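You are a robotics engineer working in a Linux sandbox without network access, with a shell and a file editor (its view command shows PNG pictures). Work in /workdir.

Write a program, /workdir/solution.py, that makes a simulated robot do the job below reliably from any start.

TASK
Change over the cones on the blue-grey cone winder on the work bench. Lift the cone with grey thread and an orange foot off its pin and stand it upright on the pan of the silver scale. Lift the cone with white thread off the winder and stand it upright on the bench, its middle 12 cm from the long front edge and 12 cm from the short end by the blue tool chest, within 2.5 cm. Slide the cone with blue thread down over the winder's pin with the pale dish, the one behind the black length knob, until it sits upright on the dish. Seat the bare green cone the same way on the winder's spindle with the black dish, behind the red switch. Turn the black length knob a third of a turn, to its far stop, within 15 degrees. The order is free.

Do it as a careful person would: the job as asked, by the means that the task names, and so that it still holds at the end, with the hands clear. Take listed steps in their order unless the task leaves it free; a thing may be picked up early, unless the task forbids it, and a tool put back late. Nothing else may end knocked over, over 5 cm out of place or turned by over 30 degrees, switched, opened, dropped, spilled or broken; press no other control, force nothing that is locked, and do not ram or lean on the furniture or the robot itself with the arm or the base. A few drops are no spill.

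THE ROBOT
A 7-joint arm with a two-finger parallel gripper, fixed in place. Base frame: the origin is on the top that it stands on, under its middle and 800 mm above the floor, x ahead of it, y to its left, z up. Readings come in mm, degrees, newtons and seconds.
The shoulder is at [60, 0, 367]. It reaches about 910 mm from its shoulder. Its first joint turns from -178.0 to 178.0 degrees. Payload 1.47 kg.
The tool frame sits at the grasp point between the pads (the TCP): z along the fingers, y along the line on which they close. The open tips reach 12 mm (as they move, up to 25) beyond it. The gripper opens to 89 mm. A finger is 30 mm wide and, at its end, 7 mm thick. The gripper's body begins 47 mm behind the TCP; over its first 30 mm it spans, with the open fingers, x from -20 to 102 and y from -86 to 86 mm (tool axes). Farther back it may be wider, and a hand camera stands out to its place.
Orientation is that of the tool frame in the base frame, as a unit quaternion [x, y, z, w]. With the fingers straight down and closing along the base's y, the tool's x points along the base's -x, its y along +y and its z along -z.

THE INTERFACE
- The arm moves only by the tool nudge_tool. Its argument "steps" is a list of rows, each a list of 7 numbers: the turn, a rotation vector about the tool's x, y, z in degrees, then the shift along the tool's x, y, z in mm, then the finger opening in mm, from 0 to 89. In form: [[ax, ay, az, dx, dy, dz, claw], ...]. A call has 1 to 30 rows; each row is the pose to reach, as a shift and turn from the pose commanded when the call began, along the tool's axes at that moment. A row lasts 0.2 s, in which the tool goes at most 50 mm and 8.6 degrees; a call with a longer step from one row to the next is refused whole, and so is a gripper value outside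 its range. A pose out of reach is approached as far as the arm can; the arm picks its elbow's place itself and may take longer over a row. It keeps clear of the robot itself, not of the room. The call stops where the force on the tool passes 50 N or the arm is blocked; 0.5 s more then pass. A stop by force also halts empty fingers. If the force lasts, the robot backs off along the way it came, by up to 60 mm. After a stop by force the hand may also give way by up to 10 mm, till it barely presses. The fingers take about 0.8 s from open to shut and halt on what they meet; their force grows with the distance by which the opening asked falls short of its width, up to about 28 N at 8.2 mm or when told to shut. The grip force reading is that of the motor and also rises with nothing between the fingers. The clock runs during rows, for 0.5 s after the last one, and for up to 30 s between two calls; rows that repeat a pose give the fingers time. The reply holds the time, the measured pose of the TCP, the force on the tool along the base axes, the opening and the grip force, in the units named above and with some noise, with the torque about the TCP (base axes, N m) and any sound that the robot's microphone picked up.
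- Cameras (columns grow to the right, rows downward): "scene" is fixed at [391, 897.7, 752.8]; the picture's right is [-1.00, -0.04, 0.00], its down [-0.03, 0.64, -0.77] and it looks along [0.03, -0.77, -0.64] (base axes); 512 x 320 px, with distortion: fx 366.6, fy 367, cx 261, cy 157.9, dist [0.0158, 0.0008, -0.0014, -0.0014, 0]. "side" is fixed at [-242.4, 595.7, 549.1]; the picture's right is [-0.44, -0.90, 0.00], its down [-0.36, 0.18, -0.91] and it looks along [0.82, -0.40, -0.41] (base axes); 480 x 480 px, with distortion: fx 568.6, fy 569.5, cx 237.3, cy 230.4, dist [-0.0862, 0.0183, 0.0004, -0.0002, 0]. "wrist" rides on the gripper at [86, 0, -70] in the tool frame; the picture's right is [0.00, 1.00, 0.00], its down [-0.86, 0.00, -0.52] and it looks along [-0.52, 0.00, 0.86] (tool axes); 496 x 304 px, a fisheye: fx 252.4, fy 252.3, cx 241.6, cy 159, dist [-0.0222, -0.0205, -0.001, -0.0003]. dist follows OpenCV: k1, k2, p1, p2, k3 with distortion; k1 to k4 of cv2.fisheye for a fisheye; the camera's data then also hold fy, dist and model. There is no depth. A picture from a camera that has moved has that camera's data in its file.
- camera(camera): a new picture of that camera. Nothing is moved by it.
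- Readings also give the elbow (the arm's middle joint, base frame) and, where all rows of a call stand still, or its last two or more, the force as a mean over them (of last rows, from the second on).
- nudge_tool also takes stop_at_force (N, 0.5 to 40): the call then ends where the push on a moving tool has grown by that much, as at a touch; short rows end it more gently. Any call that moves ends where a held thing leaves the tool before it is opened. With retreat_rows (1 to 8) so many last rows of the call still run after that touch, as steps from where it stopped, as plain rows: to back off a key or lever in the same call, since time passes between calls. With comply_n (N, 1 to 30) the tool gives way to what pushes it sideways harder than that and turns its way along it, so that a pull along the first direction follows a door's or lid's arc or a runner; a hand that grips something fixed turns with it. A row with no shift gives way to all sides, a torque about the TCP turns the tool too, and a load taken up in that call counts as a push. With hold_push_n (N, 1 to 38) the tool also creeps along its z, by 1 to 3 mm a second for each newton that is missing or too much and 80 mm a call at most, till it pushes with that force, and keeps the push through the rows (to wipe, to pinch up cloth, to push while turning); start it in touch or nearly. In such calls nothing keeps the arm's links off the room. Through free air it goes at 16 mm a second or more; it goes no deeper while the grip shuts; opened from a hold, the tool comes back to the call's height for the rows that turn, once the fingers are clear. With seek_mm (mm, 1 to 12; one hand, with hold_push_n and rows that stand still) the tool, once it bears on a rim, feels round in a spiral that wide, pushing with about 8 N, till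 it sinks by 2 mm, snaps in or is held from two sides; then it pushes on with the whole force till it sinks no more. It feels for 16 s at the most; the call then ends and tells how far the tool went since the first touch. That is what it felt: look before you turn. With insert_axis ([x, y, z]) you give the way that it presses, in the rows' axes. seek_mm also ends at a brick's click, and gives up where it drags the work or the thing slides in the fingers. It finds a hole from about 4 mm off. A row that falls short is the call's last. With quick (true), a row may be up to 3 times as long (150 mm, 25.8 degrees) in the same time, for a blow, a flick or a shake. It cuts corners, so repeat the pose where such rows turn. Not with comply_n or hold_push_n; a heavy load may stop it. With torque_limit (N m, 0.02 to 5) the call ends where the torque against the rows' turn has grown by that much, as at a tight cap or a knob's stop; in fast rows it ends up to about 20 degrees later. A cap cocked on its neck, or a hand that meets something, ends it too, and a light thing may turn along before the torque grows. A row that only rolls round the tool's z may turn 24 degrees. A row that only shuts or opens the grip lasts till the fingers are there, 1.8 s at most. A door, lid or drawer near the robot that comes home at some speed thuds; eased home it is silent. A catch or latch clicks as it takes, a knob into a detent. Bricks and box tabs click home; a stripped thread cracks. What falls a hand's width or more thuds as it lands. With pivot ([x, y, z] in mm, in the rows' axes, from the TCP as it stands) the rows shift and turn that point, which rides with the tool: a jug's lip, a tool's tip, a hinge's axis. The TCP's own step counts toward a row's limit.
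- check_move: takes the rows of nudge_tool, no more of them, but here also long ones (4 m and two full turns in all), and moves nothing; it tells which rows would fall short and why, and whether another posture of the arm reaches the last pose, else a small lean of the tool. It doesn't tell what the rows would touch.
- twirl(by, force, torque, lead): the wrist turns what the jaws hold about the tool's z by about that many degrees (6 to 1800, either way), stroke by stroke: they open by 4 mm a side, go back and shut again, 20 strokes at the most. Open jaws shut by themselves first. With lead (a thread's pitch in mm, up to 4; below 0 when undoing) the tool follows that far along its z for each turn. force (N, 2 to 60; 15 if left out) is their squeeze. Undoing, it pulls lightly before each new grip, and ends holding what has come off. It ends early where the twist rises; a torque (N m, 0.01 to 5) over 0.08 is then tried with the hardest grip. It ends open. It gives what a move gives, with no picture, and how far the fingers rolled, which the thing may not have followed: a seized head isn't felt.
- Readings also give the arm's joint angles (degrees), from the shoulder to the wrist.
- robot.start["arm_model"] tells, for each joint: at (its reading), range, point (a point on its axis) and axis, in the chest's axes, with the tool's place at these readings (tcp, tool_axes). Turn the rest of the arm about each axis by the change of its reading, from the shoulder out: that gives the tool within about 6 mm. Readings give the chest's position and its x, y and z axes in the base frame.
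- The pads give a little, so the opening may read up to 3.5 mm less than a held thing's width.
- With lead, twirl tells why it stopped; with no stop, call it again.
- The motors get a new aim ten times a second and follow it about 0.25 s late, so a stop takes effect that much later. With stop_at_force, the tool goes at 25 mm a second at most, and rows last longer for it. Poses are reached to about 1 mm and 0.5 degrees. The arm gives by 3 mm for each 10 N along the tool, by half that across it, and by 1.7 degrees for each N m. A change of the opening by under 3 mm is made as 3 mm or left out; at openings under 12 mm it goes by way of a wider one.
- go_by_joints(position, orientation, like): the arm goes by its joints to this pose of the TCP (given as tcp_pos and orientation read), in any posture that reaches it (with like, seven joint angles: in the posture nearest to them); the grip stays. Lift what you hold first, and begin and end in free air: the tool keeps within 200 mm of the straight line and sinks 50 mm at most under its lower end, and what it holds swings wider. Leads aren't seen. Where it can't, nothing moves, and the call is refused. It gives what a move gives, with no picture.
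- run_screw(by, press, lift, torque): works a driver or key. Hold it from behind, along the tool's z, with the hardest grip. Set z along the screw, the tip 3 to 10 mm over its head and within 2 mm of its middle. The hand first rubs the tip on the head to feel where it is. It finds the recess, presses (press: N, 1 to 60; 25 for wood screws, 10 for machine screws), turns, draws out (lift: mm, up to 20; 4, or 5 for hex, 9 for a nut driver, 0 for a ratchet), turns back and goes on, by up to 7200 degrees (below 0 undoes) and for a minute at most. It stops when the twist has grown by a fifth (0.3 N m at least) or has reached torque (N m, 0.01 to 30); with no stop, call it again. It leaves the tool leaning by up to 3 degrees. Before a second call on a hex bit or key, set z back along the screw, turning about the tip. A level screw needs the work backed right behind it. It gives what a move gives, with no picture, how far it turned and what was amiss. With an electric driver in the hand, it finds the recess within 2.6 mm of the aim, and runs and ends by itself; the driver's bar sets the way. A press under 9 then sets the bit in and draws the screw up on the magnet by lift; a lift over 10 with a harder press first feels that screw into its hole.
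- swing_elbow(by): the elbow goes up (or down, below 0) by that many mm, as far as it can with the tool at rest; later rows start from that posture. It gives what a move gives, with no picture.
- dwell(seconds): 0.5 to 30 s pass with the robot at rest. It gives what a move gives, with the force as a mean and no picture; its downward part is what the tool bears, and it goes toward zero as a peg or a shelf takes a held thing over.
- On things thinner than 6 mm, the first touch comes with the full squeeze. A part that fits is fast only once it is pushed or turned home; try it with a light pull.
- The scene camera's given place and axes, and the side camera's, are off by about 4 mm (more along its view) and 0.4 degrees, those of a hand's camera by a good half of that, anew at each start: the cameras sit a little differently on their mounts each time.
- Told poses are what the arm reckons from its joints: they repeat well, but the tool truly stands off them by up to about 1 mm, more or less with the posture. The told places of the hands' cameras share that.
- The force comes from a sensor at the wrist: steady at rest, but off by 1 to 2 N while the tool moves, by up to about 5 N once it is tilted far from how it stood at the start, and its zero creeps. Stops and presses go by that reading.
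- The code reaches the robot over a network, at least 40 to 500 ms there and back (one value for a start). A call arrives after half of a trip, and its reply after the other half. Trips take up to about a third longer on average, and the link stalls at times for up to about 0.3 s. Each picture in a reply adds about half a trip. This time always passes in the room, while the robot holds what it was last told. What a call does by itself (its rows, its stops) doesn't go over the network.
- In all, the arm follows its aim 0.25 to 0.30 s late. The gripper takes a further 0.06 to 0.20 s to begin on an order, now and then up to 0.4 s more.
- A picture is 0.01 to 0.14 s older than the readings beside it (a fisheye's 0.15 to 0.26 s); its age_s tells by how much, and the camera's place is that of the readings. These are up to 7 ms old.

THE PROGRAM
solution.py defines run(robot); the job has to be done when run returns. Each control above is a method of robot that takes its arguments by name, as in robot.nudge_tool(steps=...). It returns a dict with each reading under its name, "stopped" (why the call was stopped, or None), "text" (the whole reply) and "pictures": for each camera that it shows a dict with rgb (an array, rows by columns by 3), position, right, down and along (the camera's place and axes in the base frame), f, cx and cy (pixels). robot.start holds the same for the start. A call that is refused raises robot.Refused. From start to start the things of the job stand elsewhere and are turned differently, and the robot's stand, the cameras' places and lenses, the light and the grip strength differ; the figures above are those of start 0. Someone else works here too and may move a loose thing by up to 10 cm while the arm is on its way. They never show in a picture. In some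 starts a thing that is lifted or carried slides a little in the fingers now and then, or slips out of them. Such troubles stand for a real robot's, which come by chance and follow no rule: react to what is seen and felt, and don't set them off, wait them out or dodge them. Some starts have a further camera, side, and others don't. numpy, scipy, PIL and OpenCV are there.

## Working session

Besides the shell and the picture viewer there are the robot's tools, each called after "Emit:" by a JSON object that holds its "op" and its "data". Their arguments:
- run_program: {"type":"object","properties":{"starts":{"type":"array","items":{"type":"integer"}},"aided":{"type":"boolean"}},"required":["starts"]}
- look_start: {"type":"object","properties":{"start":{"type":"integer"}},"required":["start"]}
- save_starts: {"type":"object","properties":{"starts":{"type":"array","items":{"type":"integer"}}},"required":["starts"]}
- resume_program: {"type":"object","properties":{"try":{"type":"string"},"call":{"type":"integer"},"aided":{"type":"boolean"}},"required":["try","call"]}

Start 0 reads:
time_s: 0.0
tcp_pos: [242.6, 473.8, 439.9]
orientation: [0.0, 1.0, 0.0, 0.0]
force: [0.0, 0.0, 0.0]
ft_torque: [0.0, 0.0, 0.0]
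gripper_width: 89.0
finger_force: 0.1
joint angles: [63.8, 5.9, 5.4, 91.3, -0.6, 82.7, -110.7]
elbow: [92.0, 75.9, 652.9]
chest position: [-0.1, 0.1, 367.0]
chest axes: [[1.0, 0.0002, 0.0], [-0.0002, 1.0, 0.0], [0.0, 0.0, 1.0]]
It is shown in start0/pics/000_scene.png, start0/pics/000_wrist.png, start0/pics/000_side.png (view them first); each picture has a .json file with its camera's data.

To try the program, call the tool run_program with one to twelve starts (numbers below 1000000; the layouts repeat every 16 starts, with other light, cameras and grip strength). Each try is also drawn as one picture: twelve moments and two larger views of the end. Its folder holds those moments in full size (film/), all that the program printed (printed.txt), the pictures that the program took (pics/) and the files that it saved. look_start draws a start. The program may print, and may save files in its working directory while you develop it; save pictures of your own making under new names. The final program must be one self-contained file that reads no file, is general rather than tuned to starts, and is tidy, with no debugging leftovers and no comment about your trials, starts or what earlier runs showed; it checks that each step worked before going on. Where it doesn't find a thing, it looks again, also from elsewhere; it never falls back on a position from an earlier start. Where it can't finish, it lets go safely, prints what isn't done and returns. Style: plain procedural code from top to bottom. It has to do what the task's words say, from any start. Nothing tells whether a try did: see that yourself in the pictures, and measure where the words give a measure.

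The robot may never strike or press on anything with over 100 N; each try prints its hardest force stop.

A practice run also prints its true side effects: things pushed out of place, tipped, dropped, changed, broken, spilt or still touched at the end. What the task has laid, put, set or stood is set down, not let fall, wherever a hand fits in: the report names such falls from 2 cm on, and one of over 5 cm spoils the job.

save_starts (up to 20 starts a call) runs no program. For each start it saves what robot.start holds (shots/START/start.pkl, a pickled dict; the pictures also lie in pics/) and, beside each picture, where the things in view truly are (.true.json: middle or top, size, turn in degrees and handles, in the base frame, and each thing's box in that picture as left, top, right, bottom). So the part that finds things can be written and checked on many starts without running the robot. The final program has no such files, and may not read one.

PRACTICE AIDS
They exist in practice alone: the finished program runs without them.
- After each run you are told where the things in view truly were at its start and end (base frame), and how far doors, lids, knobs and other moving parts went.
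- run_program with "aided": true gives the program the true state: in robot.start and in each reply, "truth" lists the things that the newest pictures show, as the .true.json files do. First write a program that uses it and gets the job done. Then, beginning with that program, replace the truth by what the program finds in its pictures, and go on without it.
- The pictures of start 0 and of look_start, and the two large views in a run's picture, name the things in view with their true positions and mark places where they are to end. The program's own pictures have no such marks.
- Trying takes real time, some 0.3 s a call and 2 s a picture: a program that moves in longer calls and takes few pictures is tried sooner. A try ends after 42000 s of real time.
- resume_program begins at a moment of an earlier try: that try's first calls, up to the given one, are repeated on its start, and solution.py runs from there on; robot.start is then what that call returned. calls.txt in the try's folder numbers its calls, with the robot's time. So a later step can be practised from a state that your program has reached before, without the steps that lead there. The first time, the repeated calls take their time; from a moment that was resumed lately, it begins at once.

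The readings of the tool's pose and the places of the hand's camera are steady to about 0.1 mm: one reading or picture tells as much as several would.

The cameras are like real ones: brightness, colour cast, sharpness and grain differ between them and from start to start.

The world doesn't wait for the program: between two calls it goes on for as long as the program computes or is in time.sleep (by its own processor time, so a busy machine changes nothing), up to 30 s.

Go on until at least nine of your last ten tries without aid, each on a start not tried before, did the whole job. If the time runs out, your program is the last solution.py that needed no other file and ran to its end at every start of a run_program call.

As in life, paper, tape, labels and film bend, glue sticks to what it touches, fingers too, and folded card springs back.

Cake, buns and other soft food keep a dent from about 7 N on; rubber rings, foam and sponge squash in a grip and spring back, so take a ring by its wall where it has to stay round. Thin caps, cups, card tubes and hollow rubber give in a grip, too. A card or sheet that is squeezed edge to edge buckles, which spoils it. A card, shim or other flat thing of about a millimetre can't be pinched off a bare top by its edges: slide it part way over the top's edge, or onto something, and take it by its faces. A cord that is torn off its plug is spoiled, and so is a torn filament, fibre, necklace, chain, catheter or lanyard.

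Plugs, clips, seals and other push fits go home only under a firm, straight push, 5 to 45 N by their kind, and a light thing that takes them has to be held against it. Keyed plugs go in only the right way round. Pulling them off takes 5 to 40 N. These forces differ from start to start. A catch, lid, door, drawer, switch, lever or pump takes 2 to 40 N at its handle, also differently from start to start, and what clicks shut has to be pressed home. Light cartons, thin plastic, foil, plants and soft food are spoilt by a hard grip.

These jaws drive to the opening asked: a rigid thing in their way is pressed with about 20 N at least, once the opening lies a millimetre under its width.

```bash
cd /workdir; ls -laR . | head -50; cat start0/pics/*.json; nproc; python3 -c "import cv2, scipy, numpy; print(cv2.__version__, scipy.__version__, numpy.__version__)"; pip list 2>/dev/null
```

```text
.:
total 16
drwxr-xr-x  4 agent agent 4096 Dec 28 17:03 .
drwxr-xr-x 22 root  root  4096 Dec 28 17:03 ..
drwxr-xr-x  2 agent agent 4096 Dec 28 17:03 pics
drwxr-xr-x  3 agent agent 4096 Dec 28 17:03 start0

./pics:
total 8
drwxr-xr-x 2 agent agent 4096 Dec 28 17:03 .
drwxr-xr-x 4 agent agent 4096 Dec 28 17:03 ..

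./start0:
total 12
drwxr-xr-x 3 agent agent 4096 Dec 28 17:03 .
drwxr-xr-x 4 agent agent 4096 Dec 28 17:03 ..
drwxr-xr-x 2 agent agent 4096 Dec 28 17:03 pics

./start0/pics:
total 916
drwxr-xr-x 2 agent agent   4096 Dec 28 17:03 .
drwxr-xr-x 3 agent agent   4096 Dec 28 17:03 ..
-rw-r--r-- 1 agent agent    272 Jan  1  1970 000_scene.json
-rw-r--r-- 1 agent agent 284762 Jan  1  1970 000_scene.png
-rw-r--r-- 1 agent agent    273 Jan  1  1970 000_side.json
-rw-r--r-- 1 agent agent 367452 Jan  1  1970 000_side.png
-rw-r--r-- 1 agent agent    268 Jan  1  1970 000_wrist.json
-rw-r--r-- 1 agent agent 260640 Jan  1  1970 000_wrist.png
{"position": [391.0, 897.7, 752.8], "right": [-0.9991, -0.0423, 0.0], "down": [-0.0271, 0.6415, -0.7667], "along": [0.0324, -0.766, -0.642], "f": 366.6, "cx": 261.0, "cy": 157.9, "fy": 367.0, "dist": [0.0158, 0.0008, -0.0014, -0.0014, 0], "model": "radial", "age_s": 0.02}{"position": [-242.4, 595.7, 549.1], "right": [-0.4383, -0.8988, 0.0], "down": [-0.365, 0.178, -0.9139], "along": [0.8214, -0.4005, -0.406], "f": 568.6, "cx": 237.3, "cy": 230.4, "fy": 569.5, "dist": [-0.0862, 0.0183, 0.0004, -0.0002, 0], "model": "radial", "age_s": 0.035}{"position": [156.1, 473.4, 510.4], "right": [-0.0011, 1.0, -0.0], "down": [0.8557, 0.0009, 0.5174], "along": [0.5174, 0.0006, -0.8557], "f": 252.4, "cx": 241.6, "cy": 159.0, "fy": 252.3, "dist": [-0.0222, -0.0205, -0.001, -0.0003], "model": "fisheye", "age_s": 0.164}2
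4.12.0 1.16.1 2.3.5
```

View /workdir/start0/pics/000_scene.png

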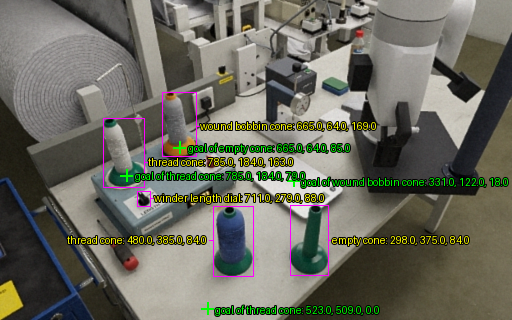

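View /workdir/start0/pics/000_wrist.png

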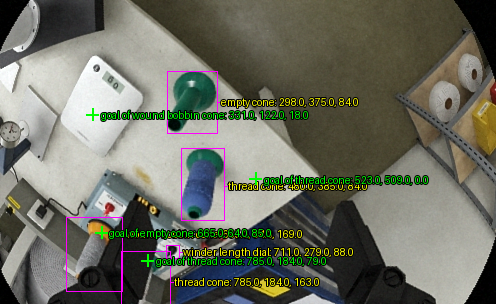

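View /workdir/start0/pics/000_side.png

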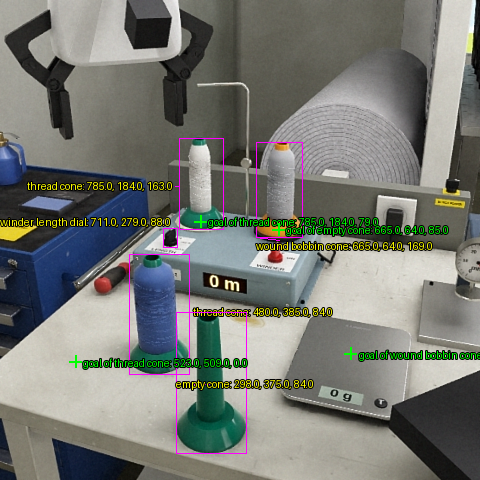

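Emit:
{"op": "save_starts", "data": {"starts": [0,1,2,3,4,5,6,7,8,9,10,11,12,13,14,15]}}

```text
shots/0: start.pkl, pics/000_scene.true.json, pics/000_wrist.true.json, pics/000_side.true.json
shots/1: start.pkl, pics/000_scene.true.json, pics/000_wrist.true.json, pics/000_side.true.json
shots/2: start.pkl, pics/000_scene.true.json, pics/000_wrist.true.json, pics/000_side.true.json
shots/3: start.pkl, pics/000_scene.true.json, pics/000_wrist.true.json, pics/000_side.true.json
shots/4: start.pkl, pics/000_scene.true.json, pics/000_wrist.true.json, pics/000_side.true.json
shots/5: start.pkl, pics/000_scene.true.json, pics/000_wrist.true.json, pics/000_side.true.json
shots/6: start.pkl, pics/000_scene.true.json, pics/000_wrist.true.json, pics/000_side.true.json
shots/7: start.pkl, pics/000_scene.true.json, pics/000_wrist.true.json, pics/000_side.true.json
shots/8: start.pkl, pics/000_scene.true.json, pics/000_wrist.true.json, pics/000_side.true.json
shots/9: start.pkl, pics/000_scene.true.json, pics/000_wrist.true.json, pics/000_side.true.json
shots/10: start.pkl, pics/000_scene.true.json, pics/000_wrist.true.json, pics/000_side.true.json
shots/11: start.pkl, pics/000_scene.true.json, pics/000_wrist.true.json, pics/000_side.true.json
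shots/12: start.pkl, pics/000_scene.true.json, pics/000_wrist.true.json, pics/000_side.true.json
shots/13: start.pkl, pics/000_scene.true.json, pics/000_wrist.true.json, pics/000_side.true.json
shots/14: start.pkl, pics/000_scene.true.json, pics/000_wrist.true.json, pics/000_side.true.json
shots/15: start.pkl, pics/000_scene.true.json, pics/000_wrist.true.json, pics/000_side.true.json
```

```bash
cd /workdir; ls -R shots/0 shots/1; cat shots/0/pics/000_scene.true.json; echo; python3 -c "
import pickle
d=pickle.load(open('shots/0/start.pkl','rb'))
for k,v in d.items():
    if k=='pictures':
        for c,p in v.items():
            print(c,{kk:(vv if kk!='rgb' else vv.shape) for kk,vv in p.items()})
    else: print(k,repr(v))
"
```

```text
shots/0:
pics
start.pkl

shots/0/pics:
000_scene.json
000_scene.png
000_scene.true.json
000_side.json
000_side.png
000_side.true.json
000_wrist.json
000_wrist.png
000_wrist.true.json

shots/1:
pics
start.pkl

shots/1/pics:
000_scene.json
000_scene.png
000_scene.true.json
000_side.json
000_side.png
000_side.true.json
000_wrist.json
000_wrist.png
000_wrist.true.json
{"time_s": 0.0, "things": [{"name": "wound bobbin cone", "centre": [665.0, 64.0, 169.0], "size": [94.0, 94.0, 168.0], "yaw": -135.0, "tilt": 0, "foot_top_z": [85.0, 253.0], "box": [162, 92, 196, 156]}, {"name": "bench scale pan", "top": [331.0, 122.0, 18.0], "size": [146.0, 140.0], "yaw": -135.0}, {"name": "thread cone", "centre": [785.0, 184.0, 163.0], "size": [94.0, 94.0, 168.0], "yaw": -135.0, "tilt": 0, "foot_top_z": [79.0, 247.0], "box": [103, 118, 144, 187]}, {"name": "work bench top", "top": [156.0, -14.0, 0.0], "size": [1440.0, 420.0], "yaw": -135.0}, {"name": "thread cone", "centre": [480.0, 385.0, 84.0], "size": [94.0, 94.0, 168.0], "yaw": -57.0, "tilt": 0, "foot_top_z":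 [0.0, 168.0], "box": [213, 206, 253, 276]}, {"name": "winder supply pin", "top": [785.0, 184.0, 79.0], "size": [104.0, 104.0], "yaw": -135.0}, {"name": "empty cone", "centre": [298.0, 375.0, 84.0], "size": [94.0, 94.0, 168.0], "yaw": 54.0, "tilt": 0, "foot_top_z": [0.0, 168.0], "box": [290, 205, 328, 275]}, {"name": "winder spindle seat", "top": [665.0, 64.0, 85.0], "size": [104.0, 104.0], "yaw": -135.0}, {"name": "winder length dial", "centre": [711.0, 279.0, 88.0], "handles": [[711.0, 279.0, 94.0]], "moves": "turns", "axis": [0.0, 0.0, -1.0], "pivot": [711.0, 279.0, 75.0], "now": 0.0, "shut_open": [0.0, 120.0], "box": [137, 191, 150, 206]}]}
stopped None
text 'time_s: 0.0\ntcp_pos: [242.6, 473.8, 439.9]\norientation: [0.0, 1.0, 0.0, 0.0]\nforce: [0.0, 0.0, 0.0]\nft_torque: [0.0, 0.0, 0.0]\ngripper_width: 89.0\nfinger_force: 0.1\njoint angles: [63.8, 5.9, 5.4, 91.3, -0.6, 82.7, -110.7]\nelbow: [92.0, 75.9, 652.9]\nchest position: [-0.1, 0.1, 367.0]\nchest axes: [[1.0, 0.0002, 0.0], [-0.0002, 1.0, 0.0], [0.0, 0.0, 1.0]]'
time_s 0.0
tcp_pos [242.6, 473.8, 439.9]
orientation [0.0, 1.0, 0.0, 0.0]
force [0.0, 0.0, 0.0]
ft_torque [0.0, 0.0, 0.0]
gripper_width 89.0
finger_force 0.1
joint angles [63.8, 5.9, 5.4, 91.3, -0.6, 82.7, -110.7]
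elbow [92.0, 75.9, 652.9]
chest position [-0.1, 0.1, 367.0]
chest axes [[1.0, 0.0002, 0.0], [-0.0002, 1.0, 0.0], [0.0, 0.0, 1.0]]
scene {'position': array([391. , 897.7, 752.8]), 'right': array([-0.9991, -0.0423,  0.    ]), 'down': array([-0.0271,  0.6415, -0.7667]), 'along': array([ 0.0324, -0.766 , -0.642 ]), 'f': 366.6, 'cx': 261.0, 'cy': 157.9, 'fy': 367.0, 'dist': array([ 0.0158,  0.0008, -0.0014, -0.0014,  0.    ]), 'model': 'radial', 'age_s': 0.02, 'rgb': (320, 512, 3)}
wrist {'position': array([156.1, 473.4, 510.4]), 'right': array([-0.0011,  1.    , -0.    ]), 'down': array([0.8557, 0.0009, 0.5174]), 'along': array([ 5.174e-01,  6.000e-04, -8.557e-01]), 'f': 252.4, 'cx': 241.6, 'cy': 159.0, 'fy': 252.3, 'dist': array([-0.0222, -0.0205, -0.001 , -0.0003]), 'model': 'fisheye', 'age_s': 0.164, 'rgb': (304, 496, 3)}
side {'position': array([-242.4,  595.7,  549.1]), 'right': array([-0.4383, -0.8988,  0.    ]), 'down': array([-0.365 ,  0.178 , -0.9139]), 'along': array([ 0.8214, -0.4005, -0.406 ]), 'f': 568.6, 'cx': 237.3, 'cy': 230.4, 'fy': 569.5, 'dist': array([-0.0862,  0.0183,  0.0004, -0.0002,  0.    ]), 'model': 'radial', 'age_s': 0.035, 'rgb': (480, 480, 3)}
arm_model {'at': [63.84, 5.93, 5.45, 91.34, -0.57, 82.75, -110.69], 'range': [[-175.0, 175.0], [-116.0, 118.0], [-175.0, 175.0], [-3.0, 181.0], [-175.0, 175.0], [-95.0, 178.0], [-175.0, 175.0]], 'point': [[60.0, 0.0, 0.0], [60.0, 0.0, 0.0], [73.3, 27.2, 291.5], [91.8, 76.0, 286.1], [215.9, 402.8, 319.8], [215.9, 402.8, 319.8], [242.7, 473.9, 222.8]], 'axis': [[0.0, 0.0, 1.0], [-0.8976, 0.4408, 0.0], [0.0455, 0.0927, 0.9947], [-0.9352, 0.3541, 0.0098], [0.3501, 0.9282, -0.126], [-0.9357, 0.3529, -0.0001], [0.0002, 0.0002, -1.0]], 'slides': [False, False, False, False, False, False, False], 'tcp': [242.7, 473.9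, 73.0], 'tool_axes': [[-1.0, -0.0004, -0.0002], [-0.0004, 1.0, 0.0002], [0.0002, 0.0002, -1.0]]}
```

```bash
cd /workdir; cat > lib_dev.py <<'E'
import json,pickle,numpy as np,cv2,glob,os
def load(s): return pickle.load(open(f'/workdir/shots/{s}/start.pkl','rb'))
def truth(s):
    out={}
    for f in glob.glob(f'/workdir/shots/{s}/pics/*.true.json'):
        for t in json.load(open(f))['things']:
            k=(t['name'],tuple(t.get('centre',t.get('top',[]))))
            out[k]=t
    return list(out.values())
E
python3 -c "
from lib_dev import *
for s in range(16):
    d=load(s); print('==',s,d['tcp_pos'],d['orientation'],d['joint angles'],d['chest position'],list(d['pictures']))
    for c,p in d['pictures'].items(): print('   ',c,p['position'],p['along'],p['f'],p['rgb'].shape,p['model'])
    for t in sorted(truth(s),key=lambda t:t['name']):
        print('  ',t['name'],t.get('centre',t.get('top')),t.get('size'),t.get('yaw'),t.get('now',''),t.get('shut_open',''),t.get('axis',''))
"
python3 -c "
from lib_dev import *
for cam in ['scene','wrist','side']:
  for part in range(2):
    ims=[load(s)['pictures'][cam]['rgb'] for s in range(part*8,part*8+8)]
    m=np.vstack([np.hstack(ims[i*3:i*3+3]+[np.zeros_like(ims[0])]*(3-len(ims[i*3:i*3+3]))) for i in range(3)])
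    cv2.imwrite(f'/tmp/m_{cam}{part}.png',m[...,::-1])
"
```

```text
== 0 [242.6, 473.8, 439.9] [0.0, 1.0, 0.0, 0.0] [63.8, 5.9, 5.4, 91.3, -0.6, 82.7, -110.7] [-0.1, 0.1, 367.0] ['scene', 'wrist', 'side']
    scene [391.  897.7 752.8] [ 0.0324 -0.766  -0.642 ] 366.6 (320, 512, 3) radial
    wrist [156.1 473.4 510.4] [ 5.174e-01  6.000e-04 -8.557e-01] 252.4 (304, 496, 3) fisheye
    side [-242.4  595.7  549.1] [ 0.8214 -0.4005 -0.406 ] 568.6 (480, 480, 3) radial
   bench scale pan [331.0, 122.0, 18.0] [146.0, 140.0] -135.0   
   empty cone [298.0, 375.0, 84.0] [94.0, 94.0, 168.0] 54.0   
   thread cone [785.0, 184.0, 163.0] [94.0, 94.0, 168.0] -135.0   
   thread cone [480.0, 385.0, 84.0] [94.0, 94.0, 168.0] -57.0   
   winder length dial [711.0, 279.0, 88.0] None None 0.0 [0.0, 120.0] [0.0, 0.0, -1.0]
   winder spindle seat [665.0, 64.0, 85.0] [104.0, 104.0] -135.0   
   winder supply pin [785.0, 184.0, 79.0] [104.0, 104.0] -135.0   
   work bench top [156.0, -14.0, 0.0] [1440.0, 420.0] -135.0   
   wound bobbin cone [665.0, 64.0, 169.0] [94.0, 94.0, 168.0] -135.0   
== 1 [390.3, -33.4, 409.0] [0.0, 1.0, 0.0, -0.001] [50.3, -41.4, -40.2, 129.0, -25.3, 85.5, -160.0] [-0.0, 0.1, 367.0] ['scene', 'wrist', 'side']
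    scene [-391.   603.6  976.2] [ 0.7164 -0.3102 -0.625 ] 431.9 (320, 512, 3) radial
    wrist [304.8 -32.1 480. ] [ 5.178e-01 -7.000e-04 -8.555e-01] 252.4 (304, 496, 3) fisheye
    side [-372.5 1475.   762.8] [ 0.499  -0.799  -0.3356] 600.0 (480, 480, 3) radial
   bench power switch [545.0, -276.0, 144.0] None None 90.0 [0.0, 90.0] [0.0, 0.0, -1.0]
   bench scale pan [296.0, 157.0, 18.0] [146.0, 140.0] -135.0   
   empty cone [304.0, 375.0, 84.0] [94.0, 94.0, 168.0] -135.0   
   gauge plunger [290.0, -78.0, 183.0] None None 49.8 [0.0, 50.0] [0.0, 0.0, 1.0]
   thread cone [749.0, 219.0, 163.0] [94.0, 94.0, 168.0] -135.0   
   thread cone [457.0, 409.0, 84.0] [94.0, 94.0, 168.0] 50.0   
   winder length dial [675.0, 315.0, 88.0] None None 0.0 [0.0, 120.0] [0.0, 0.0, -1.0]
   winder plug [600.0, -175.0, 70.0] [36.0, 40.0, 43.0] -135.0   
   winder spindle [629.0, 99.0, 98.0] None None 0.0 [0.0, 360.0] [0.0, 0.0, 1.0]
   winder spindle seat [629.0, 99.0, 85.0] [104.0, 104.0] -135.0   
   winder supply pin [749.0, 219.0, 79.0] [104.0, 104.0] -135.0   
   winder switch [527.0, 166.0, 88.0] None None 0.0 [0.0, 60.0] [0.0, 0.0, -1.0]
   work bench top [120.0, 21.0, 0.0] [1440.0, 420.0] -135.0   
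   wound bobbin cone [629.0, 99.0, 169.0] [94.0, 94.0, 168.0] -135.0   
== 2 [313.1, 270.8, 453.1] [0.0, 1.0, 0.0, 0.0] [39.6, -20.8, 5.9, 116.9, 2.1, 83.8, -135.1] [0.1, -0.1, 367.0] ['scene', 'wrist', 'side']
    scene [ 33.2 787.9 691.1] [ 0.4388 -0.6969 -0.5672] 381.5 (320, 512, 3) radial
    wrist [226.8 269.7 523.3] [ 5.193e-01  3.000e-04 -8.546e-01] 252.4 (304, 496, 3) fisheye
    side [ 755.9 -505.1  391.9] [-0.3433  0.9152 -0.211 ] 473.3 (480, 480, 3) radial
   bench scale pan [296.0, 157.0, 18.0] [146.0, 140.0] -135.0   
   empty cone [304.0, 375.0, 84.0] [94.0, 94.0, 168.0] -135.0   
   gauge plunger [290.0, -78.0, 183.0] None None 49.8 [0.0, 50.0] [0.0, 0.0, 1.0]
   thread cone [749.0, 219.0, 163.0] [94.0, 94.0, 168.0] -135.0   
   thread cone [435.0, 426.0, 84.0] [94.0, 94.0, 168.0] -52.0   
   winder length dial [675.0, 315.0, 88.0] None None 0.0 [0.0, 120.0] [0.0, 0.0, -1.0]
   winder spindle seat [629.0, 99.0, 85.0] [104.0, 104.0] -135.0   
   winder supply pin [749.0, 219.0, 79.0] [104.0, 104.0] -135.0   
   winder switch [527.0, 166.0, 88.0] None None 0.0 [0.0, 60.0] [0.0, 0.0, -1.0]
   work bench top [120.0, 21.0, 0.0] [1440.0, 420.0] -135.0   
   wound bobbin cone [629.0, 99.0, 169.0] [94.0, 94.0, 168.0] -135.0   
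== 3 [212.5, 404.3, 442.1] [0.0, 1.0, 0.0, 0.0] [60.3, -9.2, 8.2, 107.9, 1.4, 81.2, -111.8] [0.0, -0.1, 366.9] ['scene', 'wrist', 'side']
    scene [ 481.  -373.7  814.9] [ 0.014   0.7102 -0.7039] 363.4 (320, 512, 3) radial
    wrist [127.9 404.8 512.5] [ 0.517  -0.0017 -0.856 ] 252.4 (304, 496, 3) fisheye
    side [1056.5  709.2  543.4] [-0.684  -0.5959 -0.4207] 440.3 (480, 480, 3) radial
   bench scale pan [331.0, 122.0, 18.0] [146.0, 140.0] -135.0   
   empty cone [382.0, 321.0, 84.0] [94.0, 94.0, 168.0] -119.0   
   thread cone [785.0, 184.0, 163.0] [94.0, 94.0, 168.0] -135.0   
   thread cone [523.0, 348.0, 84.0] [94.0, 94.0, 168.0] 134.0   
   winder length dial [711.0, 279.0, 88.0] None None 0.0 [0.0, 120.0] [0.0, 0.0, -1.0]
   winder spindle seat [665.0, 64.0, 85.0] [104.0, 104.0] -135.0   
   winder supply pin [785.0, 184.0, 79.0] [104.0, 104.0] -135.0   
   work bench top [156.0, -14.0, 0.0] [1440.0, 420.0] -135.0   
   wound bobbin cone [665.0, 64.0, 169.0] [94.0, 94.0, 168.0] -135.0   
== 4 [395.8, 239.8, 445.9] [0.0, 1.0, 0.0, 0.0] [47.9, -13.0, -10.8, 110.8, -2.5, 81.9, -142.3] [-0.0, 0.1, 366.9] ['scene', 'wrist', 'side']
    scene [1038.5   96.   815.6] [-0.623   0.1806 -0.7611] 336.4 (320, 512, 3) radial
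    wrist [311.  240.8 516.4] [ 5.178e-01 -5.000e-04 -8.555e-01] 252.4 (304, 496, 3) fisheye
    side [  59.  1350.6  409.4] [ 0.3223 -0.9349 -0.1484] 600.0 (480, 480, 3) radial
   bench scale [318.0, 205.0, 9.0] [170.0, 220.0, 18.0] -135.0   
   bench scale pan [331.0, 192.0, 18.0] [146.0, 140.0] -135.0   
   empty cone [339.0, 410.0, 84.0] [94.0, 94.0, 168.0] -135.0   
   gauge plunger [325.0, -42.0, 183.0] None None 49.8 [0.0, 50.0] [0.0, 0.0, 1.0]
   thread cone [731.0, 228.0, 162.0] [94.0, 94.0, 168.0] 136.0   
   thread cone [502.0, 417.0, 84.0] [94.0, 94.0, 168.0] -135.0   
   winder length dial [711.0, 350.0, 88.0] None None 0.0 [0.0, 120.0] [0.0, 0.0, -1.0]
   winder spindle seat [665.0, 134.0, 85.0] [104.0, 104.0] -135.0   
   winder supply pin [785.0, 255.0, 79.0] [104.0, 104.0] -135.0   
   winder switch [562.0, 202.0, 88.0] None None 0.0 [0.0, 60.0] [0.0, 0.0, -1.0]
   work bench top [156.0, 57.0, 0.0] [1440.0, 420.0] -135.0   
   wound bobbin cone [665.0, 134.0, 169.0] [94.0, 94.0, 168.0] -135.0   
== 5 [377.6, 377.7, 377.6] [0.0, 1.0, 0.0, 0.0] [42.8, 3.0, 7.3, 105.1, -0.4, 72.0, -129.8] [-0.2, 0.1, 366.9] ['scene', 'wrist', 'side']
    scene [285.5 823.7 716.1] [ 0.186  -0.7511 -0.6334] 341.9 (320, 512, 3) radial
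    wrist [290.9 377.4 448.2] [ 5.163e-01  1.000e-04 -8.565e-01] 252.4 (304, 496, 3) fisheye
    side [ -157.6 -1169.6   626.2] [ 0.4269  0.8643 -0.2661] 600.0 (480, 480, 3) radial
   bench scale [318.0, 134.0, 9.0] [170.0, 220.0, 18.0] -135.0   
   bench scale pan [331.0, 122.0, 18.0] [146.0, 140.0] -135.0   
   empty cone [363.0, 317.0, 84.0] [94.0, 94.0, 168.0] 44.0   
   thread cone [785.0, 184.0, 163.0] [94.0, 94.0, 168.0] -135.0   
   thread cone [502.0, 347.0, 84.0] [94.0, 94.0, 168.0] -135.0   
   winder length dial [711.0, 279.0, 88.0] None None 0.0 [0.0, 120.0] [0.0, 0.0, -1.0]
   winder spindle seat [665.0, 64.0, 85.0] [104.0, 104.0] -135.0   
   winder supply pin [785.0, 184.0, 79.0] [104.0, 104.0] -135.0   
   winder switch [562.0, 131.0, 88.0] None None 0.0 [0.0, 60.0] [0.0, 0.0, -1.0]
   work bench top [156.0, -14.0, 0.0] [1440.0, 420.0] -135.0   
   wound bobbin cone [665.0, 64.0, 169.0] [94.0, 94.0, 168.0] -135.0   
== 6 [406.0, 223.0, 373.6] [0.0, 1.0, 0.0, 0.001] [53.4, -13.4, -18.7, 122.6, -4.6, 70.1, -143.3] [0.0, 0.2, 366.9] ['scene', 'wrist', 'side']
    scene [107.1 778.7 709.3] [ 0.3828 -0.7129 -0.5875] 375.6 (320, 512, 3) radial
    wrist [321.  222.7 443.7] [ 0.5169  0.001  -0.8561] 252.4 (304, 496, 3) fisheye
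    side [ 829.4 -473.4  539.1] [-0.3692  0.8331 -0.4118] 471.1 (480, 480, 3) radial
   bench scale [318.0, 134.0, 9.0] [170.0, 220.0, 18.0] -135.0   
   bench scale pan [331.0, 122.0, 18.0] [146.0, 140.0] -135.0   
   bench scale tare button [218.0, 156.0, 19.0] None None -0.0 [0.0, 2.0] [0.0, 0.0, -1.0]
   empty cone [339.0, 339.0, 84.0] [94.0, 94.0, 168.0] -135.0   
   gauge plunger [325.0, -113.0, 183.0] None None 49.8 [0.0, 50.0] [0.0, 0.0, 1.0]
   thickness gauge needle [299.0, -91.0, 135.0] None None 298.8 [-5.0, 305.0] [0.71, -0.71, 0.0]
   thread cone [791.0, 184.0, 163.0] [94.0, 94.0, 168.0] -40.0   
   thread cone [449.0, 407.0, 84.0] [94.0, 94.0, 168.0] -164.0   
   winder length dial [711.0, 279.0, 88.0] None None 0.0 [0.0, 120.0] [0.0, 0.0, -1.0]
   winder spindle [665.0, 64.0, 98.0] None None 0.0 [0.0, 360.0] [0.0, 0.0, 1.0]
   winder spindle seat [665.0, 64.0, 85.0] [104.0, 104.0] -135.0   
   winder supply pin [785.0, 184.0, 79.0] [104.0, 104.0] -135.0   
   winder switch [562.0, 131.0, 88.0] None None 0.0 [0.0, 60.0] [0.0, 0.0, -1.0]
   work bench top [156.0, -14.0, 0.0] [1440.0, 420.0] -135.0   
   wound bobbin cone [665.0, 64.0, 169.0] [94.0, 94.0, 168.0] -135.0   
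== 7 [472.9, 248.6, 447.1] [0.001, 1.0, 0.0, 0.0] [25.0, 0.8, 6.1, 96.3, -0.1, 82.9, -148.8] [-0.1, 0.2, 367.0] ['scene', 'wrist', 'side']
    scene [-101.3  481.5  748. ] [ 0.7087 -0.2918 -0.6423] 345.7 (320, 512, 3) radial
    wrist [387.2 247.4 517.5] [ 0.5185 -0.0009 -0.8551] 252.4 (304, 496, 3) fisheye
    side [337.8 987.2 436.3] [ 0.1067 -0.9501 -0.2932] 439.4 (480, 480, 3) radial
   bench scale pan [296.0, 157.0, 18.0] [146.0, 140.0] -135.0   
   empty cone [348.0, 331.0, 84.0] [94.0, 94.0, 168.0] -151.0   
   thread cone [727.0, 170.0, 162.0] [94.0, 94.0, 168.0] 43.0   
   thread cone [467.0, 382.0, 84.0] [94.0, 94.0, 168.0] -135.0   
   winder length dial [675.0, 315.0, 88.0] None None 0.0 [0.0, 120.0] [0.0, 0.0, -1.0]
   winder spindle [629.0, 99.0, 98.0] None None 0.0 [0.0, 360.0] [0.0, 0.0, 1.0]
   winder spindle seat [629.0, 99.0, 85.0] [104.0, 104.0] -135.0   
   winder supply pin [750.0, 219.0, 79.0] [104.0, 104.0] -135.0   
   winder switch [527.0, 166.0, 88.0] None None 0.0 [0.0, 60.0] [0.0, 0.0, -1.0]
   work bench top [120.0, 21.0, 0.0] [1440.0, 420.0] -135.0   
   wound bobbin cone [629.0, 99.0, 169.0] [94.0, 94.0, 168.0] -135.0   
== 8 [371.7, 123.3, 418.7] [-0.001, 1.0, -0.001, 0.0] [68.2, -35.9, -34.3, 127.4, -19.5, 83.9, -138.6] [0.1, 0.1, 366.9] ['scene', 'wrist', 'side']
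    scene [-143.3  455.3  770.5] [ 0.7176 -0.2495 -0.6503] 344.9 (320, 512, 3) radial
    wrist [287.3 123.9 489.3] [ 5.182e-01 -4.000e-04 -8.553e-01] 252.4 (304, 496, 3) fisheye
    side [204.7 998.5 434.7] [ 0.2278 -0.9359 -0.2687] 420.5 (480, 480, 3) radial
   bench scale [283.0, 170.0, 9.0] [170.0, 220.0, 18.0] -135.0   
   bench scale pan [296.0, 157.0, 18.0] [146.0, 140.0] -135.0   
   bench scale tare button [183.0, 192.0, 19.0] None None -0.0 [0.0, 2.0] [0.0, 0.0, -1.0]
   empty cone [304.0, 375.0, 84.0] [94.0, 94.0, 168.0] -135.0   
   gauge plunger [290.0, -78.0, 183.0] None None 49.8 [0.0, 50.0] [0.0, 0.0, 1.0]
   thread cone [749.0, 219.0, 163.0] [94.0, 94.0, 168.0] -135.0   
   thread cone [411.0, 436.0, 84.0] [94.0, 94.0, 168.0] 119.0   
   winder length dial [675.0, 315.0, 88.0] None None 0.0 [0.0, 120.0] [0.0, 0.0, -1.0]
   winder spindle [629.0, 99.0, 98.0] None None 0.0 [0.0, 360.0] [0.0, 0.0, 1.0]
   winder spindle seat [629.0, 99.0, 85.0] [104.0, 104.0] -135.0   
   winder supply pin [749.0, 219.0, 79.0] [104.0, 104.0] -135.0   
   winder switch [527.0, 166.0, 88.0] None None 0.0 [0.0, 60.0] [0.0, 0.0, -1.0]
   work bench top [120.0, 21.0, 0.0] [1440.0, 420.0] -135.0   
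   wound bobbin cone [629.0, 99.0, 169.0] [94.0, 94.0, 168.0] -135.0   
== 9 [433.3, -162.6, 347.7] [0.0, 1.0, 0.0, 0.0] [-53.9, -14.5, 27.9, 126.8, 7.3, 66.1, 150.2] [-0.1, -0.1, 367.0] ['scene', 'wrist', 'side']
    scene [874.6 747.5 666.8] [-0.5015 -0.6536 -0.5668] 405.2 (320, 512, 3) radial
    wrist [ 347.3 -163.8  418. ] [ 5.179e-01  3.000e-04 -8.554e-01] 252.4 (304, 496, 3) fisheye
    side [  90.7 -921.   417.4] [ 0.3041  0.9338 -0.1886] 600.0 (480, 480, 3) radial
   bench power switch [509.0, -311.0, 144.0] None None 90.0 [0.0, 90.0] [0.0, 0.0, -1.0]
   bench scale pan [260.0, 122.0, 18.0] [146.0, 140.0] -135.0   
   cone winder cord [574.0, -112.0, 9.0] None None   
   empty cone [269.0, 339.0, 84.0] [94.0, 94.0, 168.0] -135.0   
   gauge plunger [255.0, -113.0, 183.0] None None 49.8 [0.0, 50.0] [0.0, 0.0, 1.0]
   rubber stamp [318.0, -332.0, 39.0] [62.0, 32.0, 78.0] -45.0   
   thread cone [714.0, 184.0, 163.0] [94.0, 94.0, 168.0] -135.0   
   thread cone [384.0, 385.0, 84.0] [94.0, 94.0, 168.0] 48.0   
   winder length dial [640.0, 279.0, 88.0] None None 0.0 [0.0, 120.0] [0.0, 0.0, -1.0]
   winder plug [564.0, -211.0, 70.0] [36.0, 40.0, 43.0] -135.0   
   winder spindle [594.0, 64.0, 98.0] None None 0.0 [0.0, 360.0] [0.0, 0.0, 1.0]
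   winder spindle seat [594.0, 64.0, 85.0] [104.0, 104.0] -135.0   
   winder supply pin [714.0, 184.0, 79.0] [104.0, 104.0] -135.0   
   winder switch [491.0, 131.0, 88.0] None None 0.0 [0.0, 60.0] [0.0, 0.0, -1.0]
   work bench top [85.0, -14.0, 0.0] [1440.0, 420.0] -135.0   
   wound bobbin cone [594.0, 64.0, 169.0] [94.0, 94.0, 168.0] -135.0   
== 10 [393.5, 361.1, 387.4] [0.0, 1.0, 0.0, 0.0] [40.0, 2.5, 7.4, 104.1, -0.3, 73.5, -132.5] [-0.0, 0.1, 366.9] ['scene', 'wrist', 'side']
    scene [ 281.6 -310.3  839.6] [ 0.2027  0.6338 -0.7464] 348.6 (320, 512, 3) radial
    wrist [307.3 359.8 458.2] [ 0.5167  0.0012 -0.8563] 252.4 (304, 496, 3) fisheye
    side [1981.5 -139.6  490.7] [-0.956   0.2381 -0.1716] 600.0 (480, 480, 3) radial
   bench scale [318.0, 134.0, 9.0] [170.0, 220.0, 18.0] -135.0   
   bench scale pan [331.0, 122.0, 18.0] [146.0, 140.0] -135.0   
   empty cone [351.0, 339.0, 84.0] [94.0, 94.0, 168.0] 47.0   
   thread cone [785.0, 184.0, 163.0] [94.0, 94.0, 168.0] -135.0   
   thread cone [473.0, 384.0, 84.0] [94.0, 94.0, 168.0] -131.0   
   winder length dial [711.0, 279.0, 88.0] None None 0.0 [0.0, 120.0] [0.0, 0.0, -1.0]
   winder spindle seat [665.0, 64.0, 85.0] [104.0, 104.0] -135.0   
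   winder supply pin [785.0, 184.0, 79.0] [104.0, 104.0] -135.0   
   winder switch [562.0, 131.0, 88.0] None None 0.0 [0.0, 60.0] [0.0, 0.0, -1.0]
   work bench top [156.0, -14.0, 0.0] [1440.0, 420.0] -135.0   
   wound bobbin cone [665.0, 64.0, 169.0] [94.0, 94.0, 168.0] -135.0   
== 11 [455.1, -87.4, 387.4] [-0.001, 1.0, -0.001, 0.001] [-98.4, -47.2, 62.0, 118.8, 40.4, 88.4, 132.3] [0.2, 0.2, 367.1] ['scene', 'wrist', 'side']
    scene [143.7 940.8 637.5] [ 0.3159 -0.8014 -0.5079] 387.5 (320, 512, 3) radial
    wrist [368.7 -86.6 457.7] [ 0.5179 -0.     -0.8554] 252.4 (304, 496, 3) fisheye
    side [1483.2 -257.9  548.4] [-0.8659  0.4005 -0.2998] 600.0 (480, 480, 3) radial
   bench power switch [580.0, -240.0, 144.0] None None 90.0 [0.0, 90.0] [0.0, 0.0, -1.0]
   bench scale pan [331.0, 192.0, 18.0] [146.0, 140.0] -135.0   
   cone winder cord [645.0, -42.0, 9.0] None None   
   empty cone [317.0, 426.0, 84.0] [94.0, 94.0, 168.0] 137.0   
   gauge plunger [325.0, -42.0, 183.0] None None 49.8 [0.0, 50.0] [0.0, 0.0, 1.0]
   printer lid [341.0, -369.0, 97.0] None None -0.0 [0.0, 105.0] [0.71, 0.71, 0.0]
   rubber stamp [389.0, -262.0, 39.0] [62.0, 32.0, 78.0] -45.0   
   thread cone [785.0, 255.0, 163.0] [94.0, 94.0, 168.0] -135.0   
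   thread cone [490.0, 436.0, 84.0] [94.0, 94.0, 168.0] -101.0   
   winder length dial [711.0, 350.0, 88.0] None None 0.0 [0.0, 120.0] [0.0, 0.0, -1.0]
   winder plug [635.0, -140.0, 70.0] [36.0, 40.0, 43.0] -135.0   
   winder spindle [665.0, 134.0, 98.0] None None 0.0 [0.0, 360.0] [0.0, 0.0, 1.0]
   winder spindle seat [665.0, 134.0, 85.0] [104.0, 104.0] -135.0   
   winder supply pin [785.0, 255.0, 79.0] [104.0, 104.0] -135.0   
   work bench top [156.0, 57.0, 0.0] [1440.0, 420.0] -135.0   
   wound bobbin cone [665.0, 134.0, 169.0] [94.0, 94.0, 168.0] -135.0   
== 12 [426.7, -160.3, 380.2] [0.0, 1.0, -0.001, 0.0] [-47.1, -16.2, 20.9, 123.7, 6.0, 71.5, 151.2] [0.0, -0.1, 366.9] ['scene', 'wrist', 'side']
    scene [766.4 840.2 635.6] [-0.3787 -0.7562 -0.5336] 375.2 (320, 512, 3) radial
    wrist [ 341.9 -160.9  450.8] [ 0.5173 -0.001  -0.8559] 252.4 (304, 496, 3) fisheye
    side [  35.6 1301.8  428.5] [ 0.2869 -0.944  -0.1627] 600.0 (480, 480, 3) radial
   bench power switch [509.0, -311.0, 144.0] None None 90.0 [0.0, 90.0] [0.0, 0.0, -1.0]
   bench scale pan [260.0, 122.0, 18.0] [146.0, 140.0] -135.0   
   cone winder cord [574.0, -112.0, 9.0] None None   
   empty cone [286.0, 319.0, 84.0] [94.0, 94.0, 168.0] 141.0   
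   gauge plunger [255.0, -113.0, 183.0] None None 49.8 [0.0, 50.0] [0.0, 0.0, 1.0]
   rubber stamp [318.0, -332.0, 39.0] [62.0, 32.0, 78.0] -45.0   
   thread cone [714.0, 184.0, 163.0] [94.0, 94.0, 168.0] -135.0   
   thread cone [458.0, 334.0, 84.0] [94.0, 94.0, 168.0] -130.0   
   winder length dial [640.0, 279.0, 88.0] None None 0.0 [0.0, 120.0] [0.0, 0.0, -1.0]
   winder plug [564.0, -211.0, 70.0] [36.0, 40.0, 43.0] -135.0   
   winder spindle [594.0, 64.0, 98.0] None None 0.0 [0.0, 360.0] [0.0, 0.0, 1.0]
   winder spindle seat [594.0, 64.0, 85.0] [104.0, 104.0] -135.0   
   winder supply pin [714.0, 184.0, 79.0] [104.0, 104.0] -135.0   
   winder switch [491.0, 131.0, 88.0] None None 0.0 [0.0, 60.0] [0.0, 0.0, -1.0]
   work bench top [85.0, -14.0, 0.0] [1440.0, 420.0] -135.0   
   wound bobbin cone [594.0, 64.0, 169.0] [94.0, 94.0, 168.0] -135.0   
== 13 [375.2, 289.1, 413.5] [0.0, 1.0, 0.0, 0.0] [35.3, -10.1, 6.6, 113.5, 1.2, 76.5, -138.6] [0.0, 0.1, 366.9] ['scene', 'wrist', 'side']
    scene [354.6 861.1 728.5] [ 0.0845 -0.7433 -0.6636] 332.5 (320, 512, 3) radial
    wrist [290.6 288.3 483.9] [ 5.178e-01  2.000e-04 -8.556e-01] 252.4 (304, 496, 3) fisheye
    side [ -69.9 1664.9  520.2] [ 0.3171 -0.9303 -0.1841] 600.0 (480, 480, 3) radial
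   bench scale [283.0, 170.0, 9.0] [170.0, 220.0, 18.0] -135.0   
   bench scale pan [296.0, 157.0, 18.0] [146.0, 140.0] -135.0   
   bench scale tare button [183.0, 192.0, 19.0] None None -0.0 [0.0, 2.0] [0.0, 0.0, -1.0]
   empty cone [331.0, 351.0, 84.0] [94.0, 94.0, 168.0] 33.0   
   gauge plunger [290.0, -78.0, 183.0] None None 49.8 [0.0, 50.0] [0.0, 0.0, 1.0]
   thread cone [749.0, 219.0, 163.0] [94.0, 94.0, 168.0] -135.0   
   thread cone [467.0, 382.0, 84.0] [94.0, 94.0, 168.0] -135.0   
   winder length dial [675.0, 315.0, 88.0] None None 0.0 [0.0, 120.0] [0.0, 0.0, -1.0]
   winder spindle [629.0, 99.0, 98.0] None None 0.0 [0.0, 360.0] [0.0, 0.0, 1.0]
   winder spindle seat [629.0, 99.0, 85.0] [104.0, 104.0] -135.0   
   winder supply pin [749.0, 219.0, 79.0] [104.0, 104.0] -135.0   
   winder switch [527.0, 166.0, 88.0] None None 0.0 [0.0, 60.0] [0.0, 0.0, -1.0]
   work bench top [120.0, 21.0, 0.0] [1440.0, 420.0] -135.0   
   wound bobbin cone [629.0, 99.0, 169.0] [94.0, 94.0, 168.0] -135.0   
== 14 [242.4, 406.9, 443.5] [0.0, 1.0, 0.0, 0.0] [59.5, -6.4, 6.0, 104.9, 0.7, 81.5, -114.7] [-0.1, -0.1, 366.9] ['scene', 'wrist', 'side']
    scene [  99.1 1174.3  853.4] [ 0.2517 -0.7989 -0.5462] 431.9 (320, 512, 3) radial
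    wrist [157.6 407.4 513.8] [ 5.178e-01  2.000e-04 -8.555e-01] 252.4 (304, 496, 3) fisheye
    side [  10.  1730.1  467.3] [ 0.2552 -0.9557 -0.1464] 600.0 (480, 480, 3) radial
   bench scale pan [296.0, 157.0, 18.0] [146.0, 140.0] -135.0   
   empty cone [310.0, 405.0, 84.0] [94.0, 94.0, 168.0] -173.0   
   thread cone [728.0, 168.0, 162.0] [94.0, 94.0, 168.0] 151.0   
   thread cone [467.0, 382.0, 84.0] [94.0, 94.0, 168.0] -135.0   
   winder length dial [675.0, 315.0, 88.0] None None 0.0 [0.0, 120.0] [0.0, 0.0, -1.0]
   winder spindle seat [629.0, 99.0, 85.0] [104.0, 104.0] -135.0   
   winder supply pin [749.0, 219.0, 79.0] [104.0, 104.0] -135.0   
   work bench top [120.0, 21.0, 0.0] [1440.0, 420.0] -135.0   
   wound bobbin cone [629.0, 99.0, 169.0] [94.0, 94.0, 168.0] -135.0   
== 15 [357.1, 294.6, 404.9] [0.0, 1.0, 0.0, 0.0] [37.8, -11.9, 6.3, 116.7, 1.3, 75.1, -136.3] [-0.1, 0.1, 367.0] ['scene', 'wrist', 'side']
    scene [880.6 576.1 889.5] [-0.4338 -0.3696 -0.8217] 372.1 (320, 512, 3) radial
    wrist [271.6 295.9 475.6] [ 0.5183 -0.001  -0.8553] 252.4 (304, 496, 3) fisheye
    side [-289.3 1607.7  543.2] [ 0.4676 -0.8617 -0.1972] 600.0 (480, 480, 3) radial
   bench scale [318.0, 205.0, 9.0] [170.0, 220.0, 18.0] -135.0   
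   bench scale pan [331.0, 192.0, 18.0] [146.0, 140.0] -135.0   
   bench scale tare button [218.0, 227.0, 19.0] None None -0.0 [0.0, 2.0] [0.0, 0.0, -1.0]
   empty cone [339.0, 410.0, 84.0] [94.0, 94.0, 168.0] -135.0   
   gauge plunger [325.0, -42.0, 183.0] None None 49.8 [0.0, 50.0] [0.0, 0.0, 1.0]
   thread cone [740.0, 216.0, 162.0] [94.0, 94.0, 168.0] 139.0   
   thread cone [502.0, 395.0, 84.0] [94.0, 94.0, 168.0] -83.0   
   winder length dial [711.0, 350.0, 88.0] None None 0.0 [0.0, 120.0] [0.0, 0.0, -1.0]
   winder spindle seat [665.0, 134.0, 85.0] [104.0, 104.0] -135.0   
   winder supply pin [785.0, 255.0, 79.0] [104.0, 104.0] -135.0   
   winder switch [562.0, 202.0, 88.0] None None 0.0 [0.0, 60.0] [0.0, 0.0, -1.0]
   work bench top [156.0, 57.0, 0.0] [1440.0, 420.0] -135.0   
   wound bobbin cone [665.0, 134.0, 169.0] [94.0, 94.0, 168.0] -135.0   
```

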